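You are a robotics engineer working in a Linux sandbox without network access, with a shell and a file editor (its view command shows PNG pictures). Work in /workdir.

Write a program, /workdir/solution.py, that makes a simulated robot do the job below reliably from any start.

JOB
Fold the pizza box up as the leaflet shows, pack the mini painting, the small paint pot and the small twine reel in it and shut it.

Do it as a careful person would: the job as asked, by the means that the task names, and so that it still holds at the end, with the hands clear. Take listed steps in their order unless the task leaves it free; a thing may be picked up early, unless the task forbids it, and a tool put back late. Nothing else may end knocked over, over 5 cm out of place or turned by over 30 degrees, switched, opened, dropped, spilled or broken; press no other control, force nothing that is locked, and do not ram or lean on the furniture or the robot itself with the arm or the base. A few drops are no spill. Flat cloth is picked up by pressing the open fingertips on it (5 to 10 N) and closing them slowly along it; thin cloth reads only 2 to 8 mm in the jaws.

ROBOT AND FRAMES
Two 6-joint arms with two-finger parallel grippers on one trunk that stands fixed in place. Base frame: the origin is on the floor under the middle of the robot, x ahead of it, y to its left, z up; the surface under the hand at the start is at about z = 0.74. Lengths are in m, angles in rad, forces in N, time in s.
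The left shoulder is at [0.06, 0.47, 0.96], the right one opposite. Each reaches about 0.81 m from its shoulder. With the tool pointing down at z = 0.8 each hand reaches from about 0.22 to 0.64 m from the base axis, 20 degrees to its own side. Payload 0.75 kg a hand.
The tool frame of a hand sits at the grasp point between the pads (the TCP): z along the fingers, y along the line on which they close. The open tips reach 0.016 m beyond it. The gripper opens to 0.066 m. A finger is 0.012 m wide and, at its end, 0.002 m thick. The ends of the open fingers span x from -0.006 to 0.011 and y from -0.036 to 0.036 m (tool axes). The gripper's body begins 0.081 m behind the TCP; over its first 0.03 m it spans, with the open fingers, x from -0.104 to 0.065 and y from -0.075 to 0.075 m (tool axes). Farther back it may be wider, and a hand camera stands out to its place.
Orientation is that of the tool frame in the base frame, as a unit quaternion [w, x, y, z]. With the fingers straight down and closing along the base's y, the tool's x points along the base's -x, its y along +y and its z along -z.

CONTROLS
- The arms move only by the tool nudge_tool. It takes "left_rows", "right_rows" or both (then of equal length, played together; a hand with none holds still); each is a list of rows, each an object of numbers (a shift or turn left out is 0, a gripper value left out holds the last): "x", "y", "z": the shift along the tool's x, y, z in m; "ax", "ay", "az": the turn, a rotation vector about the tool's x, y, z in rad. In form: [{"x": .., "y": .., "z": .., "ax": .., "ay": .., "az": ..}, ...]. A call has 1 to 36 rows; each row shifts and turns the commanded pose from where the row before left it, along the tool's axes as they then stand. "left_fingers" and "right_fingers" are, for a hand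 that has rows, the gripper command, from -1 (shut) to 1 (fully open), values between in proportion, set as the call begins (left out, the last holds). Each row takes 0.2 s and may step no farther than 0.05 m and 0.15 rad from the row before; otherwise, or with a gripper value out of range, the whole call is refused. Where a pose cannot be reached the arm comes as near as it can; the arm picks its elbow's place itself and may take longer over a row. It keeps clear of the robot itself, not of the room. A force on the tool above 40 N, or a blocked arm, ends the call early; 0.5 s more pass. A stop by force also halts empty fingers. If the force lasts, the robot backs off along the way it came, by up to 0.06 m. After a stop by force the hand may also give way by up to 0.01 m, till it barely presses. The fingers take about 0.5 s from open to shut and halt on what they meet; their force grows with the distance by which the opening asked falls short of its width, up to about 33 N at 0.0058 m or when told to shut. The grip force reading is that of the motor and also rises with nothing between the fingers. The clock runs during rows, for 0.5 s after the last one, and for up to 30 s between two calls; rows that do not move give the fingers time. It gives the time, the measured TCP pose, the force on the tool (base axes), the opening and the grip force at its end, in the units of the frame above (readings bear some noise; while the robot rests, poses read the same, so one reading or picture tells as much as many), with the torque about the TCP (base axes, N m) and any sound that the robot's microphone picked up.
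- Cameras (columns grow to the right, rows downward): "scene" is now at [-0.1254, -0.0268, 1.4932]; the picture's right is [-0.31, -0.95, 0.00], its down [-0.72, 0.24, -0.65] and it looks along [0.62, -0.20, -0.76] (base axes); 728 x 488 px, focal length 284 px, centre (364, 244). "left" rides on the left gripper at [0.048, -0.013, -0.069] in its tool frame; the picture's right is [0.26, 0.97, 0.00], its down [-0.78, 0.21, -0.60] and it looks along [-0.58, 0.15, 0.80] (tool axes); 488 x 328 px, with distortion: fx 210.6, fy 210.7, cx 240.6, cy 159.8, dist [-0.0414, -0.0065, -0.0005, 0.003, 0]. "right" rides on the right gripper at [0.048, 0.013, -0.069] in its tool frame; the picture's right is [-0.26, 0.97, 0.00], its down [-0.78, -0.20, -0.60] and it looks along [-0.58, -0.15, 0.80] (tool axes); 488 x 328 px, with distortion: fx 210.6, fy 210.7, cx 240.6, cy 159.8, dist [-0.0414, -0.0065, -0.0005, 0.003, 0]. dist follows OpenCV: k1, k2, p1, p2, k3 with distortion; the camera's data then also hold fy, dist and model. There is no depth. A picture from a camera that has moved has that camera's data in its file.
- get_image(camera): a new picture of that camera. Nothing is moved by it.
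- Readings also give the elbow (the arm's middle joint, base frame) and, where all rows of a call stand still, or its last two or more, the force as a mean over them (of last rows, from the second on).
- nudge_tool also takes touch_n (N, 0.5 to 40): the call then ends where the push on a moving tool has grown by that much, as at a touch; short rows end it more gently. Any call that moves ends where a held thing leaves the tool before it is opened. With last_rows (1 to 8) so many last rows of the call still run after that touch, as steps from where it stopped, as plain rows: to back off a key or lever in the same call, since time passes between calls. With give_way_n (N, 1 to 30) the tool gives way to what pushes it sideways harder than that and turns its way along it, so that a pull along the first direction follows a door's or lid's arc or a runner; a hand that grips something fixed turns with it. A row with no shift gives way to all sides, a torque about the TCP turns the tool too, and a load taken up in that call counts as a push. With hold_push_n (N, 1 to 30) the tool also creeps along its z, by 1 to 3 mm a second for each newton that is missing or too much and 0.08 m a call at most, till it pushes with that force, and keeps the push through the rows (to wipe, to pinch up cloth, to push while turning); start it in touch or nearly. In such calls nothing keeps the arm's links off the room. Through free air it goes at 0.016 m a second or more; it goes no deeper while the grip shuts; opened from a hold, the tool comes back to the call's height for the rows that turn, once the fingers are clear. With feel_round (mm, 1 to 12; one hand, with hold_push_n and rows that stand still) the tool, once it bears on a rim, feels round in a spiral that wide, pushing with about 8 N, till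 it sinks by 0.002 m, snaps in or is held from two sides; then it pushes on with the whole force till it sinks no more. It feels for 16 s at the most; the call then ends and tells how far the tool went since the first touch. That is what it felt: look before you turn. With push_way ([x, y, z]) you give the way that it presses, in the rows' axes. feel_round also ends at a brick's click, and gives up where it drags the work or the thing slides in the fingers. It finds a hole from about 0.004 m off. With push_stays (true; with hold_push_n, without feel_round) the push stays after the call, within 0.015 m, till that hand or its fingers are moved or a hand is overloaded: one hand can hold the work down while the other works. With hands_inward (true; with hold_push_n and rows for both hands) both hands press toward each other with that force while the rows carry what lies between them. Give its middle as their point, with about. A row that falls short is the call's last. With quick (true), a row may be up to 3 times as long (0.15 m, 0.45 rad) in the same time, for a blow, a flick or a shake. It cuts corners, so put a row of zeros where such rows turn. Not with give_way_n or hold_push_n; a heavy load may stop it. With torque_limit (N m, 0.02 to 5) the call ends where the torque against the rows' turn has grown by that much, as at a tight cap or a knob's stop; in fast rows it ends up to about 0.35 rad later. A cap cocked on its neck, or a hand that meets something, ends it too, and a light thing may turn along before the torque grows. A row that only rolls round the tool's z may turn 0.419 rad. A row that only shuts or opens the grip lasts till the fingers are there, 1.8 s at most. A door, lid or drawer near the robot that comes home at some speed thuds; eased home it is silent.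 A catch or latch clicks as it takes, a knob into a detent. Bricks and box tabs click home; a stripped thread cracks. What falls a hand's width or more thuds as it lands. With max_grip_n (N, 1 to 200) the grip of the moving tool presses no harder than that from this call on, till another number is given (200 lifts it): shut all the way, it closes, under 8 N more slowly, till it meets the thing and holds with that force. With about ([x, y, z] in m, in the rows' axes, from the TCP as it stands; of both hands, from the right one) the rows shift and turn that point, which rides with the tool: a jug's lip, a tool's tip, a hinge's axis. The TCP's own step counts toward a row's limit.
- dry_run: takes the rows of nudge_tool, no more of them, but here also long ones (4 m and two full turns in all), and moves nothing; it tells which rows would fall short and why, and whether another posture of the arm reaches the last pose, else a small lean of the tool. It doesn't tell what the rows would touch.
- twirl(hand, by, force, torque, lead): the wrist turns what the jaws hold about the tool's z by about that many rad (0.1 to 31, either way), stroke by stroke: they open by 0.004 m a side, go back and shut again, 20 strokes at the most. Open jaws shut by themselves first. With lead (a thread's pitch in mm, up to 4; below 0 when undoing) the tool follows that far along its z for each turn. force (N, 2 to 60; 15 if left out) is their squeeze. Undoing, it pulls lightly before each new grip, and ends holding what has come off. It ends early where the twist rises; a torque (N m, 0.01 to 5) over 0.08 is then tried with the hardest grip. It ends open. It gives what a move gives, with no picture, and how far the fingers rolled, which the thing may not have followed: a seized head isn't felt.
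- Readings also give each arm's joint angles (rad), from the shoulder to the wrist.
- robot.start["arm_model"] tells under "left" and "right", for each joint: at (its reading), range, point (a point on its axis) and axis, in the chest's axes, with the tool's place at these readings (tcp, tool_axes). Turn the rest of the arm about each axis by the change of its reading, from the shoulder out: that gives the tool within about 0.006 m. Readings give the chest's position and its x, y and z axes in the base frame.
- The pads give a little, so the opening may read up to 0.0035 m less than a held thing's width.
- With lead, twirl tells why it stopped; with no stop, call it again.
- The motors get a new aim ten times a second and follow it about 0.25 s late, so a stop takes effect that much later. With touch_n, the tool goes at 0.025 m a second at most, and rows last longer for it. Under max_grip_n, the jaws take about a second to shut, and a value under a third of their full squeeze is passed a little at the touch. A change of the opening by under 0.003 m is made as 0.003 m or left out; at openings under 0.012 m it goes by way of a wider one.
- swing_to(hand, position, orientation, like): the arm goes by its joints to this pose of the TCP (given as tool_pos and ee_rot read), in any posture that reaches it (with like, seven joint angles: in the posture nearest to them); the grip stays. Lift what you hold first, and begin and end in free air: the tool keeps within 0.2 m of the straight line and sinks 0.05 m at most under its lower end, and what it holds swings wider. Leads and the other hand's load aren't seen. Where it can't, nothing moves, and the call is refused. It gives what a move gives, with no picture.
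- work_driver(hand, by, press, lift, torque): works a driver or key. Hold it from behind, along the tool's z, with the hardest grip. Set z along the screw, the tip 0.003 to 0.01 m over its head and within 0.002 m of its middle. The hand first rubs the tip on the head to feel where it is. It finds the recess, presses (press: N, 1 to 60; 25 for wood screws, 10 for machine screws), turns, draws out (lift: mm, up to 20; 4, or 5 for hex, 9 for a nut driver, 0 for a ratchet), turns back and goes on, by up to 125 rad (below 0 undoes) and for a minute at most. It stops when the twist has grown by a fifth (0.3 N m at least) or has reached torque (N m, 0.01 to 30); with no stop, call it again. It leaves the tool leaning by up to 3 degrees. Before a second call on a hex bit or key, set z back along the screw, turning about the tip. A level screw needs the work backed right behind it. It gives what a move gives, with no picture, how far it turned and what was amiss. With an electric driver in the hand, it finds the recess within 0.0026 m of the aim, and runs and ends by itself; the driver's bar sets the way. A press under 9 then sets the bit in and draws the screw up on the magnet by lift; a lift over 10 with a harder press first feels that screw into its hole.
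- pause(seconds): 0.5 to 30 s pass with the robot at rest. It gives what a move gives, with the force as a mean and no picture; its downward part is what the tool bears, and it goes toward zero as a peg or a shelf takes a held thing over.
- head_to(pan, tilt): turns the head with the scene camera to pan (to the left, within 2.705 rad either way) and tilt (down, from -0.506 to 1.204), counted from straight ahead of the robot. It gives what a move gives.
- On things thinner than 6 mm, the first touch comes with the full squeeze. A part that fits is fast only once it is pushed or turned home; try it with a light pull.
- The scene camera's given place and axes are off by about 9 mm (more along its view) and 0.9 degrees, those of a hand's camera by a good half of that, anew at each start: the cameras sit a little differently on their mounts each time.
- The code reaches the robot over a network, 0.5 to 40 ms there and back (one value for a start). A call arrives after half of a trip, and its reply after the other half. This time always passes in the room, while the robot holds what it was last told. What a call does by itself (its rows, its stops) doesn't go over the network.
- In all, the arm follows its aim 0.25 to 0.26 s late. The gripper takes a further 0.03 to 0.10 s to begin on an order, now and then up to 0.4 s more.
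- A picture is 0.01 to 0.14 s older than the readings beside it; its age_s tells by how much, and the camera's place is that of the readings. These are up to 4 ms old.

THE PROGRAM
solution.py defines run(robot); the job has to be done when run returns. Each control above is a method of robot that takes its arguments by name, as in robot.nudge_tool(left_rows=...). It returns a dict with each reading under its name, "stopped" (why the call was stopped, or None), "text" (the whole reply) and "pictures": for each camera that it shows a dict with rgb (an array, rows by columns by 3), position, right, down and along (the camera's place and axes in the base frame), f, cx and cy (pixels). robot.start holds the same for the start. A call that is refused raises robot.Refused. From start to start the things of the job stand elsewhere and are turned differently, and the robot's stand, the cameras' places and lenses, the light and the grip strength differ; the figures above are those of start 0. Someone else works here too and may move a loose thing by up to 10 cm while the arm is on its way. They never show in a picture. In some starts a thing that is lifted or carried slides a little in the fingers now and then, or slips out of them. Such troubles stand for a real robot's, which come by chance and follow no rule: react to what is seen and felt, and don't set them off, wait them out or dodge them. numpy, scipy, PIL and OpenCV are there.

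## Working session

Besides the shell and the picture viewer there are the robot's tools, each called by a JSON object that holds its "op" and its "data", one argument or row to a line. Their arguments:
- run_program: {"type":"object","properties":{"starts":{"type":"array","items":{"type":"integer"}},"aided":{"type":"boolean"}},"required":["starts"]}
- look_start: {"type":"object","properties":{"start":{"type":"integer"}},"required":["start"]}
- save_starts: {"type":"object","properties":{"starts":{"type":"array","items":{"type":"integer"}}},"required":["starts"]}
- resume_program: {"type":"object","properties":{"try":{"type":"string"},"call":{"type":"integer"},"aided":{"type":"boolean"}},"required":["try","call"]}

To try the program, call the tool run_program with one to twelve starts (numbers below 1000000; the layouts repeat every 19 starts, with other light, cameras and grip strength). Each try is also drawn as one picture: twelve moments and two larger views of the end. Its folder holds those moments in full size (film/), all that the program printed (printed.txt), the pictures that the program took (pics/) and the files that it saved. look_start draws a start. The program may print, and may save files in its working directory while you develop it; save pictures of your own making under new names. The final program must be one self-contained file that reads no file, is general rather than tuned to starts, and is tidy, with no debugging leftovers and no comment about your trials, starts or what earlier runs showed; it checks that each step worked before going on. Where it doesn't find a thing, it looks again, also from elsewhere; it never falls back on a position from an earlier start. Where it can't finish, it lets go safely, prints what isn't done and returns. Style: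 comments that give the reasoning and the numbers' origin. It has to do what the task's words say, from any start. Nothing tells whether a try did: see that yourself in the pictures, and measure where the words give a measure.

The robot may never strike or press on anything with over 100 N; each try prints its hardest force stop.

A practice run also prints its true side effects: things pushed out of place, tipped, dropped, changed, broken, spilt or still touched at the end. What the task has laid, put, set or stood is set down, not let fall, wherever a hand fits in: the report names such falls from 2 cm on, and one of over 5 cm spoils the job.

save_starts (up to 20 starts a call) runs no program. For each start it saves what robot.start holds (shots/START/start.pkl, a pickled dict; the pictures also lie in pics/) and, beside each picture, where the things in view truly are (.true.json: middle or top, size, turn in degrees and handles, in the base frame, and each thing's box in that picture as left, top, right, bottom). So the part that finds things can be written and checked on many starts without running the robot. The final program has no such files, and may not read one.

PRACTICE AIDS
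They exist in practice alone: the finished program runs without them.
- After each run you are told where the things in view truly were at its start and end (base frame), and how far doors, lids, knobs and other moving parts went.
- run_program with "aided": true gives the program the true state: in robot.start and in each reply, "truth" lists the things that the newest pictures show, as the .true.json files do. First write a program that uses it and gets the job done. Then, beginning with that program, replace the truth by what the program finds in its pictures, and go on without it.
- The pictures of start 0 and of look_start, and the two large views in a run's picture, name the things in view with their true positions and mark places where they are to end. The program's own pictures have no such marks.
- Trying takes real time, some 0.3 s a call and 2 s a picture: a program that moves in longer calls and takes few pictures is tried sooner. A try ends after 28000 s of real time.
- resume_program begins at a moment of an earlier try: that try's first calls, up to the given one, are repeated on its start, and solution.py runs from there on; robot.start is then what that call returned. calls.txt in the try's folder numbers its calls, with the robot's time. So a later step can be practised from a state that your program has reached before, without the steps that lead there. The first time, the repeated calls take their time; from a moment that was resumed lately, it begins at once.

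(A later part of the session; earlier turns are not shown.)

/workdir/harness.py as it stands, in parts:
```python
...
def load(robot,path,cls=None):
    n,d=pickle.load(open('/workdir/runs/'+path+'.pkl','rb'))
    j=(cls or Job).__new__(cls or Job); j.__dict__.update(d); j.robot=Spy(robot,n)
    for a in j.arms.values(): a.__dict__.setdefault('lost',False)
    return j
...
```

```bash
cd /workdir; cat ops.py
```

```text
from harness import *
def sync_truth(j):
    """dev: box place from the truth"""
    for c in ('scene','right','left'):
        j.robot.get_image(camera=c); T=j.robot.fresh
        if 'pizza box' in T: break
    b=T['pizza box']; yaw=np.radians(b['yaw']-180)
    if 'pizza box lid' in T and 'pizza box front wall' in T and abs(T['pizza box back wall']['now'] if 'pizza box back wall' in T else 0)<2:
        d=np.array(T['pizza box front wall']['pivot'])-T['pizza box lid']['pivot']; yaw=np.arctan2(-d[0],d[1])
    j.place=np.array([*b['centre'][:2],wrap(yaw)]); return j.place*[1000,1000,57.3]
def line(j,a,tag):
    L=j.robot.last; t=min(tips(j,a),key=lambda t:t[2]+abs(t[0])*0.1)
    return '%s A %s w %.1f F %s g %.0f'%(tag,t.round(),a.width*1e3,np.round(L[a.name+'_contact_force']),L[a.name+'_grip_force'])
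def pinch_width(L,d,th,t):
    """opening (mm) at which the outer finger touches a wall at th"""
    w=(L*cosd(th)+d)*cosd(t)+(L*sind(th)-1.5)*sind(t)+1.5*sind(th-t)
    if th-t>85: w=max(w,(d*sind(th)+1.5*(1+cosd(th)))/sind(th-t))
    return w
def pinch_plan(L,d,rest,tmax,upto):
    out=[]
    for th in np.arange(rest+8,upto+0.1,1.0):
        t=np.clip(th-78,0,tmax) if rest<60 else np.clip(th-88,0,tmax)
        if (L*cosd(th)+d)*cosd(t)+(L*sind(th)-1.5)*sind(t)<0: break
        out.append((t,pinch_width(L,d,th,t),th))
    steps=[out[0]]
    for e in out[1:]:
        if e[0]-steps[-1][0]>=16 or steps[-1][1]-e[1]>=8 or e is out[-1]: steps.append(e)
    return steps
class Stopped(Exception): pass
def resync(j,a): j.swing(a,*a.forward(a.joints+0))
class Pinch:
    def __init__(p,j,a,crease,out,L,key,s=1,verbose=True):
        p.__dict__.update(j=j,a=a,crease=crease,out=out,L=L,key=key,s=s,verbose=verbose,t=0,N=24); p.o=D(j,*out,0)
    def R(p,t): return tool_axes(p.o*sind(t)-UP*cosd(t),-p.s*(p.o*cosd(t)+UP*sind(t)))
    def tip(p,w): return TIP+[0,p.s*(w/2+0.002),0]
    def pose(p,h,t=0): return p.anchor+UP*h-p.R(t)@p.tip(OPEN),p.R(t)
    def down(p,d,t,N,far=False):
        j,a=p.j,p.a; p.o=D(j,*p.out,0); p.anchor=B(j,*p.crease,3)-p.o*(d+2)*MM; p.N=N; p.t=t; p.strict=True
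        if far: j.travel(a,a.inverse(*p.pose(0.075,t)),OPEN)
        j.move(a,[p.pose(0.006,t)],OPEN,0.012,max_grip_n=200)
        j.play({a:[a.pressing(p.anchor,p.R(t),p.tip(OPEN),-UP*f,a.goal) for f in np.linspace(4,N,4)]})
    def step(p,t,w,cmd,G,P=0,say=True,n=1,rate=5,most=None):
        j,a=p.j,p.a; qs=[]; q=a.goal; w0=a.width; m=int(abs(t-p.t)/rate)+1
        for k in range(1,m+1):
            qs.append(a.pressing(p.anchor,p.R(p.t+(t-p.t)*k/m),p.tip(w if abs(w-w0)>0.005 else w0+(w-w0)*k/m),-UP*p.N-p.o*P,q,most or min(31,p.N+8))); q=qs[-1][0]
        ok=j.play({a:qs+qs[-1:]*(n-1)},None if cmd is None else {a:cmd},max_grip_n=G if cmd is not None else p.G); p.t=t; p.G=G if cmd is not None else p.G
        if p.verbose and say: print(line(j,a,'t%d/%.0f'%(t,w*1e3)),'wall',ang(j,p.key,a.name),j.robot.fresh.get('pizza box',{}).get('centre',[0])[:2])
        if not ok and p.strict: raise Stopped()
    def back(p,to=0):
        p.N=12; p.strict=False; t,w=p.t,p.a.width; n=int((OPEN-w)/0.008)+1; p.step(t,w,None,12,say=False)
        for k in range(1,n+1):
            wk=w+(OPEN-w)*k/n; p.step(t+(to-t)*k/n,wk,wk,12,say=False)
    def up(p,h):
        j,a=p.j,p.a
        j.play({a:[a.pressing(p.anchor,p.R(p.t),p.tip(OPEN),-UP*f,a.goal) for f in (12,2)]+[a.inverse(*p.pose(x,p.t)) for x in np.arange(0.006,h+0.001,0.012)]},max_grip_n=200)
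    def catch(p,d,expect,t,N,far=False):
        a=p.a
        for k in range(5):
            p.down(d,t,N,far and k==0); p.step(p.t,expect,expect-0.008,9,n=2,say=False)
            miss=a.width-expect
            if -0.0045<miss<0.003: return True
            print('  miss %.1f at t %.1f'%(miss*1e3,t)); p.up(0.006); p.j.grip(a,OPEN); t+=1 if miss>0 else -0.7
        raise Stuck('edge')
    def lift(p,steps):
        a=p.a
        for t,P,g in steps:
            cmd=a.width-0.006; p.step(t,a.width-0.001,cmd,g,P=P)
    def fold(p,d,rest,tmax,upto=178):
        for t,w,th in pinch_plan(p.L,d,rest,tmax,upto):
            p.step(t,max(w*MM,p.a.width-0.009),max(0,w*MM-0.001),12,P=2)
        return th
def wall(j,a,crease,out,L,key,s=1,verbose=True,want=68,upto=141):
    p=Pinch(j,a,crease,out,L,key,s,verbose); r=0; far=True
    for k in range(5):
        if r>=want: break
        try:
            if r<29:
                d=58-L if r<10 else 65-L
                p.catch(d,(d+L*cosd(r))*MM,-2.6 if r<2 else -1,27 if r<2 else 22,far)
                p.lift(((6,2,15),(16,3,15)) if r<2 else ((19,3,12),(36,4,7),(55,4,4)))
            else:
                d=min(L+2,61-L*cosd(r)); p.down(d,0,17,far); p.fold(d,r,*((50,upto) if r<60 or upto<150 else (36,178)))
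        except Stopped: pass
        p.back(); p.up(0.006); far=a.lost
        if a.lost: j.move(a,[p.pose(0.07)]); resync(j,a)
        r=ang(j,key,a.name); print(key,'d %.0f rest'%d,r,sync_truth(j))
    j.move(a,[p.pose(0.08)])
def shift(j,a,s,to,lean=-10):
    """clamp a side wall and move the box"""
    pose=lambda h,o=0: at(j,(s*(91.7+o),0,h),tool(j,(0,lean),(-1,0,0)))
    go_over(j,a,pose(70,7),0.045,0.08); j.move(a,[pose(24,7)],step=0.012); j.move(a,[pose(24),pose(24)],0.0,max_grip_n=20)
    start=j.place.copy(); poses=[]
    for k in np.linspace(0,1,12)[1:]:
        j.place=start+(np.array(to)-start)*k; poses.append(pose(24))
    j.move(a,poses); j.grip(a,0.04,max_grip_n=200); j.move(a,[pose(70,5)])
    print('moved',sync_truth(j))
def tool(j,lean,closing):
    """lean: (du,dv) degrees by which the hand's body leans that way; closing: box frame"""
    z=-unit([np.tan(np.radians(lean[0])),np.tan(np.radians(lean[1])),1])
    return tool_axes(D(j,*z),D(j,*closing))
def at(j,p,R,w=0,s=0): return B(j,*p)-R@(TIP+[0,s*w/2,0]),R
def go_over(j,a,pose,w=None,h=0.10):
    p,R=a.forward(a.goal)
    j.travel(a,a.inverse(pose[0]+UP*max(0,TABLE+h-pose[0][2]),pose[1]),w)
def hold(j,a,u,v,R,N=21):
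    go_over(j,a,at(j,(u,v,3),R),0.0); j.move(a,[at(j,(u,v,9),R)],step=0.012)
    j.play({a:[a.pressing(B(j,u,v,3),R,TIP,-UP*f,a.goal) for f in np.linspace(3,N,3)]})
def release(j,a,h=0.09):
    p,R=a.forward(a.goal); j.move(a,[(p+UP*0.003,R),(p+UP*h,R)],step=0.012)
def dr(a): return np.array([cosd(a),sind(a)])
def roll_point(F,th,r): return np.array([96.4,1.5])+48.2*dr(F)+6*dr(F+th/2)+r*dr(F+th)+1.5*dr(F+th-90)
def angs(j,keys,cams=('scene','left','right')):
    inv={v:n for n,v in SHORT.items()}; out={}
    for c in cams:
        j.robot.get_image(camera=c)
        for k in keys:
            t=j.robot.fresh.get('pizza box '+inv[k])
            if t: out[k]=t['now']
        if len(out)==len(keys): break
    return ' '.join('%s=%.0f'%(k,out[k]) for k in keys if k in out)
def lip(j,a):
    p=Pinch(j,a,(0,144.6),(0,1),53.7,'I',1,False)
    for k,steps in enumerate((((6,2,15),(16,3,15),(24,3,12)),((19,3,12),(36,4,7)))):
        try: p.catch(5,0.0587,-2.6 if k==0 else -1,27 if k==0 else 22,k==0); p.lift(steps)
        except Stopped: pass
        r=angs(j,'FTI',('right',)); p.back(); p.up(0.006); print('lip',r,'rest',angs(j,'FTI',('right',)))
        if a.lost: j.move(a,[p.pose(0.07)]); resync(j,a)
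    j.move(a,[p.pose(0.08)])
def pry(j,l,side=-10):
    R=tool(j,(side,15),(0,1,0)); pt=TIP+[0,OPEN/2,0]
    def push(v,z,fv,fz,q): return l.pressing(B(j,0,v,z),R,pt,D(j,0,fv,fz),q)
    Q=lambda v,z: at(j,(0,v,z),R,OPEN,1)
    go_over(j,l,Q(208,4),OPEN); j.move(l,[Q(208,4)],step=0.012)
    qs=[]; q=l.goal
    for e in ((206,0.6,0,-4),(202,0.6,0,-5),(198.3,0.6,-3,-5),(198.3,0.6,-7,-5),(198.3,0.6,-11,-4),(198.3,0.6,-11,0)): qs.append(push(*e,q)); q=qs[-1][0]
    j.play({l:qs}); print('pry',tips(j,l)[0],np.round(j.robot.last['left_contact_force'])); qs=[]
    for F in (2,6,11,17,23):
        v,z=roll_point(F,F*0.7,47.7); qs.append(push(v,z+0.8,*(-11*dr(F*1.3)+2.5*dr(F+90)),q)); q=qs[-1][0]
    j.play({l:qs}); print('pry',tips(j,l)[0],angs(j,'FTI'))
    j.move(l,[Q(196,35),Q(204,25),Q(212,10)],step=0.015); print('rest',angs(j,'FTI'),sync_truth(j))
def raise_front(j,l,side=-10):
    R=tool(j,(side,30),(0,1,0)); Q=lambda v,z: at(j,(0,v,z),R,OPEN,1)
    j.move(l,[Q(212,2),Q(203,1),Q(192,1.5)],step=0.007)
    path=[Q(*roll_point(F,th,40)) for F,th in ((10,15),(30,22),(50,24),(70,24),(86,24))]
    j.move(l,path,step=0.008); print(angs(j,'FTI'))
    j.move(l,path[3:1:-1]+[Q(170,70),Q(185,80),Q(185,110)],step=0.012); print('rest',angs(j,'FTI'))
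def roll(j,l,side=-5):
    def P(F,th,r,lean,w,off=0):
        v,z=roll_point(F,th,r)+off*dr(F+th-90); return at(j,(0,v,z),tool(j,(side,lean),(0,1,0)),w*MM,-1)
    go_over(j,l,P(40,10,42,40,56,15),0.056,0.12); j.move(l,[P(40,10,42,40,56,15),P(55,22,42,40,56),P(72,28,42,35,56)],step=0.008); print(angs(j,'FTI'))
    for F,th,r,lean,w in ((86,35,42,30,56),(86,60,42,22,56),(87,80,42,16,56),(88,95,42,10,52),(90,110,42,4,46),(91,125,41,0,41),(90,138,40,0,35),(90,150,39,0,28),(90,162,38,0,20),(90,172,38,0,14),(90,180,38,0,8)):
        j.move(l,[P(F,th,r,lean,w)],w*MM,step=0.006,turn=0.05); print((F,th,w),angs(j,['F','T','I','fS','fFE','nS','nFE']),np.round(j.robot.last['left_contact_force']),'w %.0f g %.0f'%(l.width*1e3,j.robot.last['left_grip_force']),(inB(j,l.pose()[0])-inB(j,l.forward(l.goal)[0])).round())
        if th in (95,138,180): keep_pic(j,j.robot.get_image(camera='scene')['pictures']['scene'],'th%d'%th,'scene')
    j.grip(l,0); print('shut',angs(j,['F','T','I','fS','fFE']),l.width)
    j.grip(l,0.03); release(j,l); print('rest',angs(j,['F','T','I','fS','fFE']))

def flatten(j,a,crease,out,L,key,s=1,keys=None,steps=((36,22),(36,17),(33,14))):
    p=Pinch(j,a,crease,out,L,key,s,False); d=L+1
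    p.anchor=B(j,*crease,3)-p.o*(d-7+2)*MM
    j.travel(a,a.inverse(*p.pose(0.075)),OPEN); j.move(a,[p.pose(0.022)],step=0.012)
    try:
        p.down(d,0,17)
        for t,w,th in pinch_plan(L,d,74,36,150): p.step(t,max(w*MM,a.width-0.009),max(0,w*MM-0.001),12,P=2)
        for t,w in steps:
            p.N=27; p.step(t,w*MM,w*MM,15,P=5); print(line(j,a,'t%d/%d'%(t,w)),angs(j,keys or [key],(a.name,'scene')),j.robot.fresh.get('pizza box',{}).get('centre'))
    except Stopped: pass
    p.back(); p.up(0.006); p.anchor+=p.o*0.004; j.move(a,[p.pose(0.08)])
    if a.lost: resync(j,a)
    print(key,'rest',angs(j,keys or [key],(a.name,'scene')),sync_truth(j))
def ear(j,a,s,e,key,lean=0):
    k=np.tan(np.radians(lean))*0.7
    def P(x,b,h,out=0,w=0):
        return at(j,(s*(91.7-x),e*(92.9+b+(46-h)*k),h),tool(j,(s*out,-e*lean),(e,0,0)),w,s*e)
    go_over(j,a,P(-50,10,14,0,OPEN),OPEN)
    j.move(a,[P(-50,10,14,0,OPEN),P(-36,30,13,4,OPEN),P(-12,45,12,10,OPEN)],step=0.01)
    j.move(a,[P(10,48,12,10,0.04),P(26,38,14,10,0.04),P(30,22,18,5,0.04),P(24,4,20,0,0.04)],0.04,step=0.01); r=[angs(j,[key,key[0]+'S'],(a.name,'scene'))]
    j.move(a,[P(16,4,20,0,0.026)],0.026,step=0.017); j.move(a,[P(14,4,20,0,0.012),P(12,20,20,0,0.012),P(0,21,20,0,0.012)],0.012,step=0.017)
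    j.move(a,[P(-32,21,20,0,0.056)],0.056,step=0.022); j.move(a,[P(-4,0,20),P(0,-30,20)],step=0.01); r+=[angs(j,[key,key[0]+'S'],(a.name,'scene'))]
    j.grip(a,0.014*(e>0),max_grip_n=10); r+=[round(a.width*1e3,1),angs(j,[key,key[0]+'S'],(a.name,'scene'))]
    j.grip(a,0.056,max_grip_n=200); j.move(a,[P(-2,22,20),P(-2,22,75)],step=0.012); r+=[angs(j,[key,key[0]+'S'],(a.name,'scene'))]
    print(r,sync_truth(j))

def roll2(j,l,side=-5,verbose=True):
    def R(lean): return tool(j,(side,lean),(0,1,0))
    def pt(w): return TIP-[0,w*MM/2,0]
    def P(F,th,r,lean,w,off=0):
        v,z=roll_point(F,th,r)+off*dr(F+th-90); return at(j,(0,v,z),R(lean),w*MM,-1)
    def say(tag): print(tag,angs(j,['F','T','I','fS','fFE','nS','nFE']),np.round(j.robot.last['left_contact_force']),'w %.0f g %.0f'%(l.width*1e3,j.robot.last['left_grip_force']),'P',tips(j,l)[1].round())
    go_over(j,l,P(40,10,42,40,56,15),0.056,0.12); j.move(l,[P(40,10,42,40,56,15),P(55,22,42,40,56),P(72,28,42,35,56)],step=0.008); say('up')
    j.move(l,[P(86,35,42,30,56),P(86,60,42,22,56),P(87,80,42,16,56)],step=0.008); say('80')
    for F,th,r,lean,w,f in ((88,95,42,10,52,4),(90,110,42,4,48,6),(90,125,43,0,46,7),(90,135,45,0,44,7)):
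        v,z=roll_point(F,th,r); q=l.pressing(B(j,0,v,z),R(lean),pt(w),D(j,0,*(f*dr(F+th+90)*[0.3,1])),l.goal)
        j.play({l:[q,q]},{l:w*MM}); say(th)
    for w,z,f in ((44,8,7),(36,6,5),(28,6,4),(20,6,3),(12,6,3),(0,6,3)):
        q=l.pressing(B(j,0,99,z),R(0),TIP+[0,max(w,9)*MM/2,0],D(j,0,0,-f),l.goal)
        j.play({l:[q,q]},{l:w*MM}); say(w)
    keep_pic(j,j.robot.get_image(camera='scene')['pictures']['scene'],'shut','scene')
    j.grip(l,0.03); release(j,l); print('rest',angs(j,['F','T','I','fS','fFE']))

def flatten2(j,a,crease,out,L,key,s=1,rest=74,steps=((36,22,0),(28,22,0),(18,22,8),(8,22,16),(3,22,22))):
    p=Pinch(j,a,crease,out,L,key,s,False); d=L+2
    p.anchor=B(j,*crease,3)-p.o*(d-7+2)*MM
    j.travel(a,a.inverse(*p.pose(0.075)),OPEN); j.move(a,[p.pose(0.022)],step=0.012)
    try:
        p.down(d,0,17)
        for t,w,th in pinch_plan(L,d,rest,36,150): p.step(t,max(w*MM,a.width-0.009),max(0,w*MM-0.001),12,P=2)
        for t,w,f in steps:
            p.N=24; p.step(t,w*MM,w*MM,15,P=3); print(line(j,a,'t%d/%d'%(t,w)),angs(j,[key],(a.name,'scene')),j.robot.fresh.get('pizza box',{}).get('centre'))
    except Stopped: pass
    p.back(); p.up(0.006); p.anchor+=p.o*0.004; j.move(a,[p.pose(0.08)])
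    if a.lost: resync(j,a)
    print(key,'rest',angs(j,[key],(a.name,'scene')),sync_truth(j))

class Pinch2:
    def __init__(p,j,a,crease,out,L,key,verbose=True):
        p.__dict__.update(j=j,a=a,crease=crease,out=out,L=L,key=key,verbose=verbose,trim=0); p.o=D(j,*out,0)
        p.anchor=B(j,*crease,3)-p.o*0.02
        def ease(s): p.s=s; return min(a.ease(a.inverse(*p.pose(0,t,0.05))) for t in (0,25,50))+0.02*s*(out[0] or 1)
        p.s=max((1,-1),key=ease)
    def R(p,t): return tool_axes(p.o*sind(t)-UP*cosd(t),-p.s*(p.o*cosd(t)+UP*sind(t)))
    def tip(p,w): return TIP+[0,p.s*(w/2+0.002),0]
    def pose(p,h,t,w): return p.anchor+UP*h-p.R(t)@p.tip(w),p.R(t)
    def say(p,tag,pic=False):
        j,a=p.j,p.a
        if p.verbose: print('  ',tag,[t.round(1).tolist() for t in tips(j,a)],'w %.1f'%(a.width*1e3),np.round(j.robot.last['right_contact_force']),j.robot.last['right_grip_force'],'trim %.0f'%p.trim,angs(j,[p.key],('right','scene')) if pic else '')
    def feel(p):
        f=np.linalg.norm(p.j.robot.last[p.a.name+'_contact_force']); p.trim=max(0,p.trim+(f-31)*(1 if f>31 else 0.5))
    def down(p,d,t,w,N,far):
        j,a=p.j,p.a; p.o=D(j,*p.out,0); p.anchor=B(j,*p.crease,3)-p.o*(d+2)*MM; p.t=t; p.strict=True; p.trim=0
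        if far: j.travel(a,a.inverse(*p.pose(0.075,t,w)),w)
        if a.lost: resync(j,a); j.travel(a,a.inverse(*p.pose(0.075,t,w)),w)
        j.move(a,[p.pose(0.006,t,w)],w,0.012,max_grip_n=200)
        ok=j.play({a:[a.pressing(p.anchor,p.R(t),p.tip(w),-UP*f,a.goal,28) for f in np.linspace(4,N,3)]}); p.feel(); p.say('down')
        if not ok: raise Stopped()
    def step(p,t,w,cmd,G,N,P=0,rate=5,n=1,pic=False):
        j,a=p.j,p.a; qs=[]; q=a.goal; w0=a.width; m=max(n,int(abs(t-p.t)/rate)+1)
        for k in range(1,m+1):
            qs.append(a.pressing(p.anchor,p.R(p.t+(t-p.t)*k/m),p.tip(w if abs(w-w0)>0.005 else w0+(w-w0)*k/m),-UP*max(8,N-p.trim)-p.o*P,q,31)); q=qs[-1][0]
        ok=j.play({a:qs},None if cmd is None else {a:cmd},max_grip_n=G); p.t=t; p.feel()
        if p.strict: p.say('t%d'%t,pic)
        if not ok and p.strict: raise Stopped()
    def leave(p):
        j,a=p.j,p.a; p.strict=False; t,w=p.t,a.width; n=int((OPEN-w)/0.008)+1; p.trim=0; p.step(t,w,None,12,12)
        for k in range(1,n+1):
            wk=w+(OPEN-w)*k/n; p.step(t*(1-k/n),wk,wk,12,12)
        j.play({a:[a.pressing(p.anchor,p.R(0),p.tip(OPEN),-UP*2,a.goal)]+[a.inverse(*p.pose(x,0,OPEN)) for x in np.arange(0.006,0.08,0.012)]},max_grip_n=200)
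        if a.lost: resync(j,a)
    def holds(p): return p.j.robot.last[p.a.name+'_grip_force']>5
    def lift(p,r,far=True):
        a=p.a; L=p.L; reach=L*cosd(r); d=min(18,58-reach); w=(d+reach)*MM
        p.down(d+4,-3.1 if r<3 else -1,min(OPEN,w+0.008),25,far); p.anchor+=p.o*0.004
        p.step(p.t-0.3,w,w-0.008,9,25,2,n=3)
        P,R=a.pose(); p.anchor[:2]=(P+R@p.tip(a.width))[:2]
        if a.width>w+0.0035: return
        for k,(t,N,P,G,rate) in enumerate(((6,26,6,18,1.8),(19,26,6,18,1.8),(34,22,3,16,2.5),(50,20,2,14,3))):
            p.step(t,a.width-0.001,(reach-6)*MM if k==0 else None,G,N,P,rate,pic=True)
            if not p.holds(): return
    def fold(p,r,upto):
        a=p.a; d=min(p.L+2,61-p.L*cosd(r)); p.down(d,0,OPEN,17,True)
        for t,w,th in pinch_plan(p.L,d,r,50,upto): p.step(t,max(w*MM,a.width-0.009),max(0,w*MM-0.001),12,17,2)
    def flatten(p,r):
        a=p.a; d=p.L+2; p.down(d,0,OPEN,17,True)
        for t,w,th in pinch_plan(p.L,d,r,36,150): p.step(t,max(w*MM,a.width-0.009),max(0,w*MM-0.001),12,17,2)
        for t,w in ((36,20),(26,20),(15,20),(5,20)): p.step(t,w*MM,w*MM,200,24,3,pic=True)
def wall2(j,a,crease,out,L,key,want,upto=141,r=0,verbose=True):
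    p=Pinch2(j,a,crease,out,L,key,verbose)
    for k in range(9):
        if r>=want: break
        try: p.lift(r) if r<22 else p.fold(r,upto) if r<62 else p.flatten(r)
        except Stopped: pass
        p.leave(); r=ang(j,key,a.name); print(key,'rest',r,sync_truth(j))

def lid_point(Bk,L,r,off=0):
    """(v,z) of the lid's mid-plane r from its hinge; off: toward its outside"""
    return np.array([-96.5,1.5])+48*dr(180-Bk)+r*dr(180-Bk-L)+off*dr(270-Bk-L)
def pitched(j,axis,closing):
    """axis: direction (deg in the v,z plane) from the tip to the hand's body"""
    return tool_axes(-D(j,0,*dr(axis)),D(j,*closing))
def lift_lid(j,a,P,to=50):
    def pose(Bk,h=20):
        L=Bk*0.2; Bk-=L; f=180-Bk-L-P
        v,z=lid_point(Bk,L,183)+h*dr(f); ax=f+min(14,(Bk+L)*0.3)
        return at(j,(0,v,z),pitched(j,ax,(0,*dr(ax-90))))
    go_over(j,a,pose(0,70),0.04); j.move(a,[pose(0,70),pose(0)],step=0.012); j.grip(a,0,max_grip_n=15); print('w',a.width)
    j.move(a,[pose(b) for b in np.arange(5,to+1,5)],step=0.02); print('lifted',angs(j,'BLP'))
    j.move(a,[pose(b) for b in np.arange(to-5,to*0.4,-5)],step=0.02)
    j.grip(a,0.04,max_grip_n=200); j.move(a,[pose(to*0.4,75)]); print('rest',angs(j,'BLP'))
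def sweep(j,a,path,s,tag):
    poses=[at(j,(0,*lid_point(Bk,L,r,off)),pitched(j,ax,(s,0,0))) for Bk,L,r,off,ax in path]
    j.move(a,poses,step=0.012); print(tag,path[-1],angs(j,['B','L','P','fW','nW']),j.robot.fresh.get('pizza box',{}).get('centre'),j.robot.fresh.get('pizza box',{}).get('tilt'),np.round(j.robot.last['right_contact_force']))
def stop_front(j,l,w=0.012,lean=40,N=9):
    R=tool(j,(-5,lean),(0,1,0)); pt=TIP-[0,w/2,0]
    go_over(j,l,at(j,(0,96,52),R,w,-1),w); j.move(l,[at(j,(0,95,58),R,w,-1),at(j,(0,90,55),R,w,-1)],step=0.008)
    j.play({l:[l.pressing(B(j,0,90,52),R,pt,-UP*f,l.goal) for f in (3,N,N)]}); print('stop',tips(j,l))
def lift_lid(j,a,P,to=58):
    def pose(Bk,h=20):
        f=180-Bk-P
        v,z=lid_point(Bk,0,183+min(4,Bk*0.15))+h*dr(f); ax=f+min(12,Bk*0.3)
        return at(j,(0,v,z),pitched(j,ax,(0,*dr(ax-90))))
    go_over(j,a,pose(0,70),0.04); j.move(a,[pose(0,70),pose(0)],step=0.012); j.grip(a,0,max_grip_n=20); print('w',a.width)
    j.move(a,[pose(b) for b in np.linspace(5,to,11)],step=0.02); print('lifted',angs(j,'BLP'))
    j.move(a,[pose(b) for b in np.linspace(to-5,18,7)],step=0.02)
    j.grip(a,0.04,max_grip_n=200); j.move(a,[pose(18,75)]); print('rest',angs(j,'BLP'))
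def fork(j,a,path,w,tag,step=0.012):
    poses=[at(j,(0,*lid_point(Bk,L,r,off)),pitched(j,ax,(0,*dr(ax-90))),w,-1) for Bk,L,r,off,ax in path]
    j.move(a,poses,w,step=step); print(tag,path[-1],angs(j,['B','L','P','fW','nW']),j.robot.fresh.get('pizza box',{}).get('centre'),j.robot.fresh.get('pizza box',{}).get('tilt'),np.round(j.robot.last['right_contact_force']))
def lean_on(j,a,path,w,tag,step=0.012,N=0):
    """front fingertip on the lid"""
    if N:
        qs=[]; q=a.goal
        for Bk,L,r,off,ax in path:
            qs.append(a.pressing(B(j,0,*lid_point(Bk,L,r,off)),pitched(j,ax,(0,*dr(ax-90))),TIP+[0,w/2,0],D(j,0,*(N*dr(90-Bk-L))),q)); q=qs[-1][0]
        j.play({a:qs+qs[-1:]})
    else:
        poses=[at(j,(0,*lid_point(Bk,L,r,off)),pitched(j,ax,(0,*dr(ax-90))),w,1) for Bk,L,r,off,ax in path]
        j.move(a,poses,w,step=step)
    say(j,tag); print('     ',tips(j,a),np.round(j.robot.last['right_contact_force']))
def say(j,tag): print(tag,angs(j,['B','L','P','fW','nW']),j.robot.truth.get('pizza box',{}).get('centre'),j.robot.truth.get('pizza box',{}).get('tilt'))
```

```bash
cd /workdir; cat harness.py; cat solution.py; cat mont.py; ls runs | tail -30; ls tmp | head -80
```

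```text
"""dev helpers: call counting, checkpoints, truth printing"""
import signal, time, pickle, os, numpy as np, cv2
from core import *
np.set_printoptions(precision=1,suppress=True,linewidth=200)
def _late(*a): raise SystemExit('WATCHDOG')
signal.signal(signal.SIGALRM,_late); T0=time.time()
def pet():
    if time.time()-T0>1500: _late()
    signal.alarm(200)
class Spy:
    def __init__(s,robot,n=0): pet(); s.r=robot; s.n=n; s.start=robot.start; s.Refused=robot.Refused; s.truth={t['name']:t for t in robot.start.get('truth',[])}; s.fresh={}; s.pics=[]
    def __getattr__(s,k):
        def f(**kw):
            s.n+=1; pet()
            r=getattr(s.r,k)(**kw)
            if k!='get_image': s.last=r
            if k=='get_image':
                s.fresh={t['name']:t for t in r.get('truth',[])}; s.truth.update(s.fresh)
            if r['stopped']: print('   [%d] STOPPED'%s.n,r['stopped'])
            for l in r['text'].split('\n'):
                if any(w in l.lower() for w in ('sound','click','thud','hear','short','slip','left the')): print('   [%d]'%s.n,l[:200])
            return r
        return f
def save(job,name):
    r=job.robot; job.robot=None
    pickle.dump((r.n,job.__dict__),open(f'ck_{name}.pkl','wb')); job.robot=r
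    print('CHECKPOINT',name,'call',r.n)
def load(robot,path,cls=None):
    n,d=pickle.load(open('/workdir/runs/'+path+'.pkl','rb'))
    j=(cls or Job).__new__(cls or Job); j.__dict__.update(d); j.robot=Spy(robot,n)
    for a in j.arms.values(): a.__dict__.setdefault('lost',False)
    return j
SHORT={'left side':'fS','right side':'nS','left front ear':'fFE','right front ear':'nFE','left back ear':'fBE','right back ear':'nBE','front wall':'F','wall top':'T','inner wall':'I','back wall':'B','lid':'L','left lid wing':'fW','right lid wing':'nW','lid flap':'P'}
def state(job,tag='',cam='scene',keep=True):
    r=job.robot.get_image(camera=cam); T=job.robot.fresh
    s=' '.join('%s=%.0f'%(v,T['pizza box '+k]['now']) for k,v in SHORT.items() if 'pizza box '+k in T and abs(T['pizza box '+k]['now'])>0.9)
    b=T.get('pizza box')
    print(f'[{job.robot.n}]',tag,'|',s,'|',(b['centre'],(b['yaw']+360)%360-180,b['tilt']) if b else '')
    if keep: keep_pic(job,r['pictures'][cam],tag,cam)
    return T
def keep_pic(job,p,tag,cam):
    im=p['rgb'][...,::-1].copy()
    if cam=='scene':
        c=Camera.of(p).project(np.array([job.place[0],job.place[1]-0.05,0.79])); k=p['f']*0.4
        M=np.array([[k/244,0,c[0]-k],[0,k/244,c[1]-k*328/488]])
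        im=cv2.warpAffine(im,M,(488,328),flags=cv2.INTER_CUBIC|cv2.WARP_INVERSE_MAP)
    else: im=im[::-1,::-1].copy()
    cv2.putText(im,tag,(4,16),0,0.55,(0,0,255),2)
    job.robot.pics.append(im); P=job.robot.pics[-16:]; w=4 if len(P)>6 else 3
    P=P+[im*0]*(-len(P)%w)
    cv2.imwrite('sheet.png',np.vstack([np.hstack(P[i:i+w]) for i in range(0,len(P),w)]))

def B(j,u,v,h): return rot_z(j.place[2])@np.array([u,v,h])*MM+[j.place[0],j.place[1],TABLE]
def D(j,*d): return rot_z(j.place[2])@np.array(d,float)
def inB(j,p): return rot_z(j.place[2]).T@(p-[j.place[0],j.place[1],TABLE])/MM
def tip_pose(p,R,w=0,s=0): return (p-R@(TIP+[0,s*w/2,0]),R)
def tips(j,a):
    p,R=a.pose(); return [inB(j,p+R@(TIP+[0,s*a.width/2,0])) for s in (1,-1)]
def rep(j,a,tag=''):
    L=j.robot.last; t=tips(j,a)
    print(f'[{j.robot.n}]',tag,'tips',t[0],t[1],'w %.1f'%(a.width*1e3),'F',rot_z(j.place[2]).T@np.array(L[a.name+'_contact_force']),'grip',L[a.name+'_grip_force'],'dq',(a.aim-a.joints)*1e3)
def observe(j,a,eye,target,tilt=None):
    d=unit(target-eye); h=unit([d[0],d[1],0]); el=np.arcsin(-d[2])
    side=np.cross(UP,h); e=el+0.63
    R=tool_axes(h*np.cos(e)-UP*np.sin(e),side)
    q=a.inverse(eye-R@a.given_camera.t,R)
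    j.travel(a,q,OPEN)

_play=Hands.play
def _logged(self,postures,widths=None,**o):
    ok=_play(self,postures,widths,**o); L=self.robot.last
    if ok and 'out of reach' not in L['text'] and 'hold_push_n' not in o and not getattr(self.robot,'lost',0):
        with open('log.txt','a') as f:
            for a in postures: f.write(' '.join(map(str,[a.sign,*a.aim,*a.joints,*L[a.name+'_contact_force'],*L[a.name+'_ft_torque'],*a.heading]))+'\n')
    else: self.robot.lost=1
    return ok

_ga=Spy.__getattr__
Spy.lost=0

def pushing(a,p,R,F,w=0,s=0):
    q=a.inverse(*tip_pose(p,R,w,s))
    return q,(a.jacobian(q,TIP+[0,s*w/2,0]).T@F)/STIFFNESS
def ang(j,k,cam='scene'):
    inv={v:n for n,v in SHORT.items()}
    for c in (cam,'scene','right','left'):
        j.robot.get_image(camera=c); t=j.robot.fresh.get('pizza box '+inv[k])
        if t: return t['now']
    return np.nan
import sys; sys.path.insert(0,'/workdir')
from ops import *
def run(robot):
    t=time.time(); j=Job(Spy(robot)); j.survey()
    p=j.robot.get_image(camera='scene')['pictures']['scene']; est=j.place.copy(); sync_truth(j)
    print('err',(est-j.place)*[1000,1000,57.3],'time',round(time.time()-t)); j.place=est
    pickle.dump((p,j.robot.truth),open('scene.pkl','wb')); save(j,'cal')
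import sys,cv2,glob,numpy as np
run=sys.argv[1]; ids=[int(x) for x in sys.argv[2:]]
ims=[]
for i in ids:
    f=glob.glob(f'runs/{run}*/pics/{i:03d}_*.png')[0]; im=cv2.imread(f)
    if 'scene' in f: im=cv2.resize(im[110:374,200:592],(488,328),interpolation=cv2.INTER_CUBIC)
    else: im=im[::-1,::-1].copy()
    cv2.putText(im,f.split('/')[-1],(4,16),0,0.5,(0,0,255),1); ims.append(im)
w=min(3,len(ims)); ims+=[ims[0]*0]*(-len(ims)%w)
cv2.imwrite('tmp/m.png',np.vstack([np.hstack(ims[i:i+w]) for i in range(0,len(ims),w)]))
047_start12
048_start12
049_start12
050_start12
051_start12
052_start12
053_start12
054_start12
055_start12
056_start12
057_start12
058_start12
059_start12
060_start12
061_start12
062_start12
063_start12
064_start12
065_start12
066_start12
067_start0
067_start1
067_start2
067_start3
067_start4
067_start5
067_start6
067_start7
067_start8
067_start9
005_start12.pkl
a.png
all.png
b.png
fit.pkl
m.png
mosaic.png
t.py
```

```bash
cd /workdir; ls runs/066_start12 runs/066_start12/film runs/067_start0; cat runs/066_start12/printed.txt | head -60; python3 - <<'E'
import pickle
p,T=pickle.load(open('runs/067_start0/scene.pkl','rb'))
print({k:(v if k!='rgb' else v.shape) for k,v in p.items()})
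for k,v in T.items(): print(v)
E
```

```text
runs/066_start12:
calls.txt
ck_ready.pkl
ck_shut.pkl
film
film.png
pics
printed.txt
sheet.png
solution.py

runs/066_start12/film:
00_971s.png
01_1036s.png
02_1052s.png
03_1056s.png
04_1057s.png
05_1068s.png
06_1070s.png
07_1072s.png
08_1074s.png
09_1076s.png
10_1079s.png
11_1090s.png

runs/067_start0:
calls.txt
ck_cal.pkl
film
film.png
pics
printed.txt
scene.pkl
solution.py
out (38, 10, 235, 70, 150) L=10 P=54 fW=103 nW=88 [0.387, -0.111, 0.741] 0 [-0.  0. -5.]
behind B=35 L=10 P=54 fW=102 nW=88 [0.387, -0.111, 0.741] 0
      [array([  -1.2, -216.5,   99.1]), array([  -1. , -237.5,   42.8])] [ 2. -0.  2.]
L48 B=90 L=39 P=54 fW=102 nW=88 [0.387, -0.111, 0.741] 0
      [array([  3.5, -61.3,  89.4]), array([   3.4, -103.1,   45.6])] [-1. -1. -1.]
[884] L48 | fS=89 nS=90 fBE=90 nBE=90 F=90 T=83 I=96 B=90 L=39 fW=102 nW=88 P=54 | ([0.387, -0.111, 0.741], 0.0, 0)
L67 B=90 L=66 P=54 fW=102 nW=88 [0.385, -0.111, 0.741] 0
      [array([ -2.1, -50.4,  68.9]), array([  -2.3, -100.3,   35.5])] [ 0. -1. -2.]
[887] L67 | fS=89 nS=90 fBE=90 nBE=90 F=90 T=83 I=96 B=90 L=66 fW=102 nW=88 P=54 | ([0.385, -0.111, 0.741], -1.0, 0)
free B=90 L=66 P=54 fW=102 nW=88 [0.385, -0.111, 0.741] 0
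x axis [ 0. -1. -0.]
[892] ready | fS=89 nS=90 fBE=90 nBE=90 F=89 T=83 I=96 B=90 L=64 fW=102 nW=88 P=54 | ([0.385, -0.109, 0.741], -1.0, 0)
CHECKPOINT ready call 892
v110 B=90 L=64 P=71 fW=102 nW=88 [0.385, -0.108, 0.741] 0
      [array([-17.5, 119.5,  53.6]), array([ 22.5, 119.2,  55.7])]
v100 B=90 L=63 P=86 fW=102 nW=88 [0.386, -0.108, 0.741] 0
      [array([-16.6, 108.4,  52.4]), array([ 23.3, 108.4,  54.4])]
v92 B=90 L=63 P=90 fW=102 nW=88 [0.386, -0.108, 0.741] 0
      [array([-17.1, 102.3,  51. ]), array([ 22.8, 102.2,  52.8])]
v86 B=90 L=62 P=93 fW=102 nW=88 [0.386, -0.108, 0.741] 0
      [array([-16.1,  96.9,  51.3]), array([23.8, 96.9, 53.4])]
[901] wiped | fS=89 nS=90 fBE=90 nBE=90 F=90 T=83 I=96 B=90 L=62 fW=102 nW=88 P=93 | ([0.386, -0.108, 0.741], 0.0, 0)
L78 B=90 L=70 P=100 fW=102 nW=88 [0.386, -0.108, 0.741] 0
      [array([  0.4, -46.9,  66.4]), array([   0.5, -100.9,   39.9])] [-5. -7. 10.]
[904] L78 | fS=89 nS=90 fBE=90 nBE=90 F=90 T=83 I=96 B=90 L=70 fW=102 nW=88 P=100 | ([0.386, -0.108, 0.741], 0.0, 0)
L84 B=90 L=83 P=94 fW=102 nW=88 [0.384, -0.111, 0.741] 0
      [array([ -0.9, -47.2,  56. ]), array([  -1. , -103. ,   33.8])] [-5. -4.  6.]
[908] L84 | fS=89 nS=90 fBE=90 nBE=90 F=89 T=83 I=96 B=90 L=83 fW=102 nW=88 P=94 | ([0.384, -0.111, 0.741], 0.0, 0)
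left away B=90 L=83 P=94 fW=102 nW=88 [0.384, -0.111, 0.741] 0
L90 B=90 L=92 P=88 fW=102 nW=88 [0.383, -0.112, 0.741] 0
      [array([ -2.1, -47.6,  48.9]), array([  -2.7, -105.6,   31.8])] [-5. -4.  7.]
[913] L90 | fS=89 nS=90 fBE=90 nBE=90 F=89 T=83 I=96 B=90 L=92 fW=102 nW=88 P=88 | ([0.383, -0.112, 0.741], 0.0, 0)
CHECKPOINT shut call 913
[915] end | fS=89 nS=90 fBE=90 nBE=90 F=89 T=83 I=96 B=90 L=92 fW=102 nW=88 P=88 | ([0.383, -0.112, 0.741], 0.0, 0)
[917] end | fS=89 nS=90 fBE=90 nBE=90 F=89 T=83 I=96 B=90 L=92 fW=102 nW=88 P=88 | ([0.383, -0.112, 0.741], 0.0, 0)
{'position': array([-0.1254, -0.0268,  1.4932]), 'right': array([-0.3117, -0.9502,  0.    ]), 'down': array([-0.7213,  0.2366, -0.6509]), 'along': array([ 0.6185, -0.2029, -0.7592]), 'f': 283.6, 'cx': 364.0, 'cy': 244.0, 'age_s': 0.122, 'rgb': (488, 728, 3)}
{'name': 'pizza box', 'centre': [0.372, -0.217, 0.741], 'size': [0.183, 0.193, 0.003], 'yaw': -175.0, 'tilt': 0, 'foot_top_z': [0.74, 0.743]}
{'name': 'mini painting', 'centre': [0.451, 0.087, 0.752], 'size': [0.05, 0.07, 0.017], 'yaw': -99.0, 'tilt': 0, 'foot_top_z': [0.744, 0.761]}
{'name': 'pizza box inside', 'top': [0.373, -0.219, 0.743], 'size': [0.156, 0.156], 'yaw': -175.0}
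{'name': 'small paint pot', 'centre': [0.362, 0.102, 0.754], 'size': [0.045, 0.045, 0.021], 'yaw': -99.0, 'tilt': 0, 'foot_top_z': [0.744, 0.765]}
{'name': 'small twine reel', 'centre': [0.285, 0.115, 0.754], 'size': [0.044, 0.044, 0.02], 'yaw': -99.0, 'tilt': 0, 'foot_top_z': [0.744, 0.764]}
{'name': 'kit tray', 'centre': [0.372, 0.1, 0.745], 'size': [0.11, 0.27, 0.011], 'yaw': -99.0, 'tilt': 0, 'foot_top_z': [0.74, 0.751]}
{'name': 'pizza box inner wall', 'centre': [0.356, -0.043, 0.741], 'handles': [[0.355, -0.027, 0.741]], 'moves': 'turns', 'axis': [1.0, 0.09, 0.0], 'pivot': [0.358, -0.067, 0.741], 'now': 0.0, 'shut_open': [90.0, 0.0]}
{'name': 'pizza box wall top', 'centre': [0.359, -0.07, 0.741], 'moves': 'turns', 'axis': [1.0, 0.09, 0.0], 'pivot': [0.359, -0.073, 0.741], 'now': -0.0, 'shut_open': [90.0, 0.0]}
{'name': 'pizza box front wall', 'centre': [0.361, -0.097, 0.741], 'moves': 'turns', 'axis': [1.0, 0.09, 0.0], 'pivot': [0.363, -0.121, 0.741], 'now': -0.0, 'shut_open': [90.0, 0.0]}
{'name': 'pizza box right front ear', 'centre': [0.246, -0.106, 0.741], 'handles': [[0.248, -0.083, 0.741]], 'moves': 'turns', 'axis': [1.0, 0.09, 0.0], 'pivot': [0.248, -0.135, 0.741], 'now': -0.0, 'shut_open': [90.0, 0.0]}
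{'name': 'pizza box left front ear', 'centre': [0.476, -0.085, 0.741], 'handles': [[0.464, -0.063, 0.741]], 'moves': 'turns', 'axis': [1.0, 0.09, 0.0], 'pivot': [0.479, -0.114, 0.741], 'now': -0.0, 'shut_open': [90.0, 0.0]}
{'name': 'pizza box right side', 'centre': [0.257, -0.228, 0.741], 'moves': 'turns', 'axis': [-0.09, 1.0, 0.0], 'pivot': [0.281, -0.226, 0.741], 'now': 0.0, 'shut_open': [90.0, 0.0]}
{'name': 'pizza box right back ear', 'centre': [0.269, -0.348, 0.741], 'handles': [[0.275, -0.368, 0.741]], 'moves': 'turns', 'axis': [-1.0, -0.09, 0.0], 'pivot': [0.265, -0.321, 0.741], 'now': 0.0, 'shut_open': [90.0, 0.0]}
{'name': 'pizza box back wall', 'centre': [0.384, -0.338, 0.741], 'moves': 'turns', 'axis': [-1.0, -0.09, 0.0], 'pivot': [0.381, -0.313, 0.741], 'now': -0.0, 'shut_open': [90.0, 0.0]}
{'name': 'pizza box left side', 'centre': [0.488, -0.207, 0.741], 'moves': 'turns', 'axis': [0.09, -1.0, 0.0], 'pivot': [0.464, -0.209, 0.741], 'now': 0.0, 'shut_open': [90.0, 0.0]}
{'name': 'pizza box left back ear', 'centre': [0.499, -0.326, 0.741], 'handles': [[0.491, -0.348, 0.741]], 'moves': 'turns', 'axis': [-1.0, -0.09, 0.0], 'pivot': [0.497, -0.299, 0.741], 'now': 0.0, 'shut_open': [90.0, 0.0]}
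{'name': 'pizza box right lid wing', 'centre': [0.289, -0.466, 0.741], 'handles': [[0.277, -0.478, 0.741]], 'moves': 'turns', 'axis': [-0.09, 1.0, 0.0], 'pivot': [0.308, -0.461, 0.741], 'now': 0.0, 'shut_open': [90.0, 0.0]}
{'name': 'pizza box lid flap', 'centre': [0.405, -0.563, 0.741], 'handles': [[0.406, -0.575, 0.741]], 'moves': 'turns', 'axis': [-1.0, -0.09, 0.0], 'pivot': [0.403, -0.543, 0.741], 'now': 0.0, 'shut_open': [90.0, 0.0]}
{'name': 'pizza box lid', 'centre': [0.394, -0.453, 0.741], 'moves': 'turns', 'axis': [-1.0, -0.09, 0.0], 'pivot': [0.386, -0.361, 0.741], 'now': 0.0, 'shut_open': [90.0, 0.0]}
{'name': 'pizza box left lid wing', 'centre': [0.5, -0.446, 0.741], 'handles': [[0.514, -0.455, 0.741]], 'moves': 'turns', 'axis': [0.09, -1.0, 0.0], 'pivot': [0.481, -0.445, 0.741], 'now': 0.0, 'shut_open': [90.0, 0.0]}
{'name': 'yellow t-shirt', 'centre': [0.515, 0.355, 0.762], 'corners': [[0.409, 0.324, 0.75], [0.571, 0.239, 0.745], [0.626, 0.373, 0.755], [0.511, 0.451, 0.756]], 'top_z': 0.805, 'own_corners': [[0.565, 0.379, 0.743], [0.511, 0.35, 0.742], [0.482, 0.417, 0.741], [0.559, 0.24, 0.741]], 'lies_open': 0.22, 'neck': [0.47, 0.32, 0.742]}
{'name': 'box leaflet', 'centre': [0.646, -0.191, 0.873], 'size': [0.42, 0.193, 0.265], 'yaw': -96.0, 'tilt': 0, 'foot_top_z': [0.74, 1.005]}
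```

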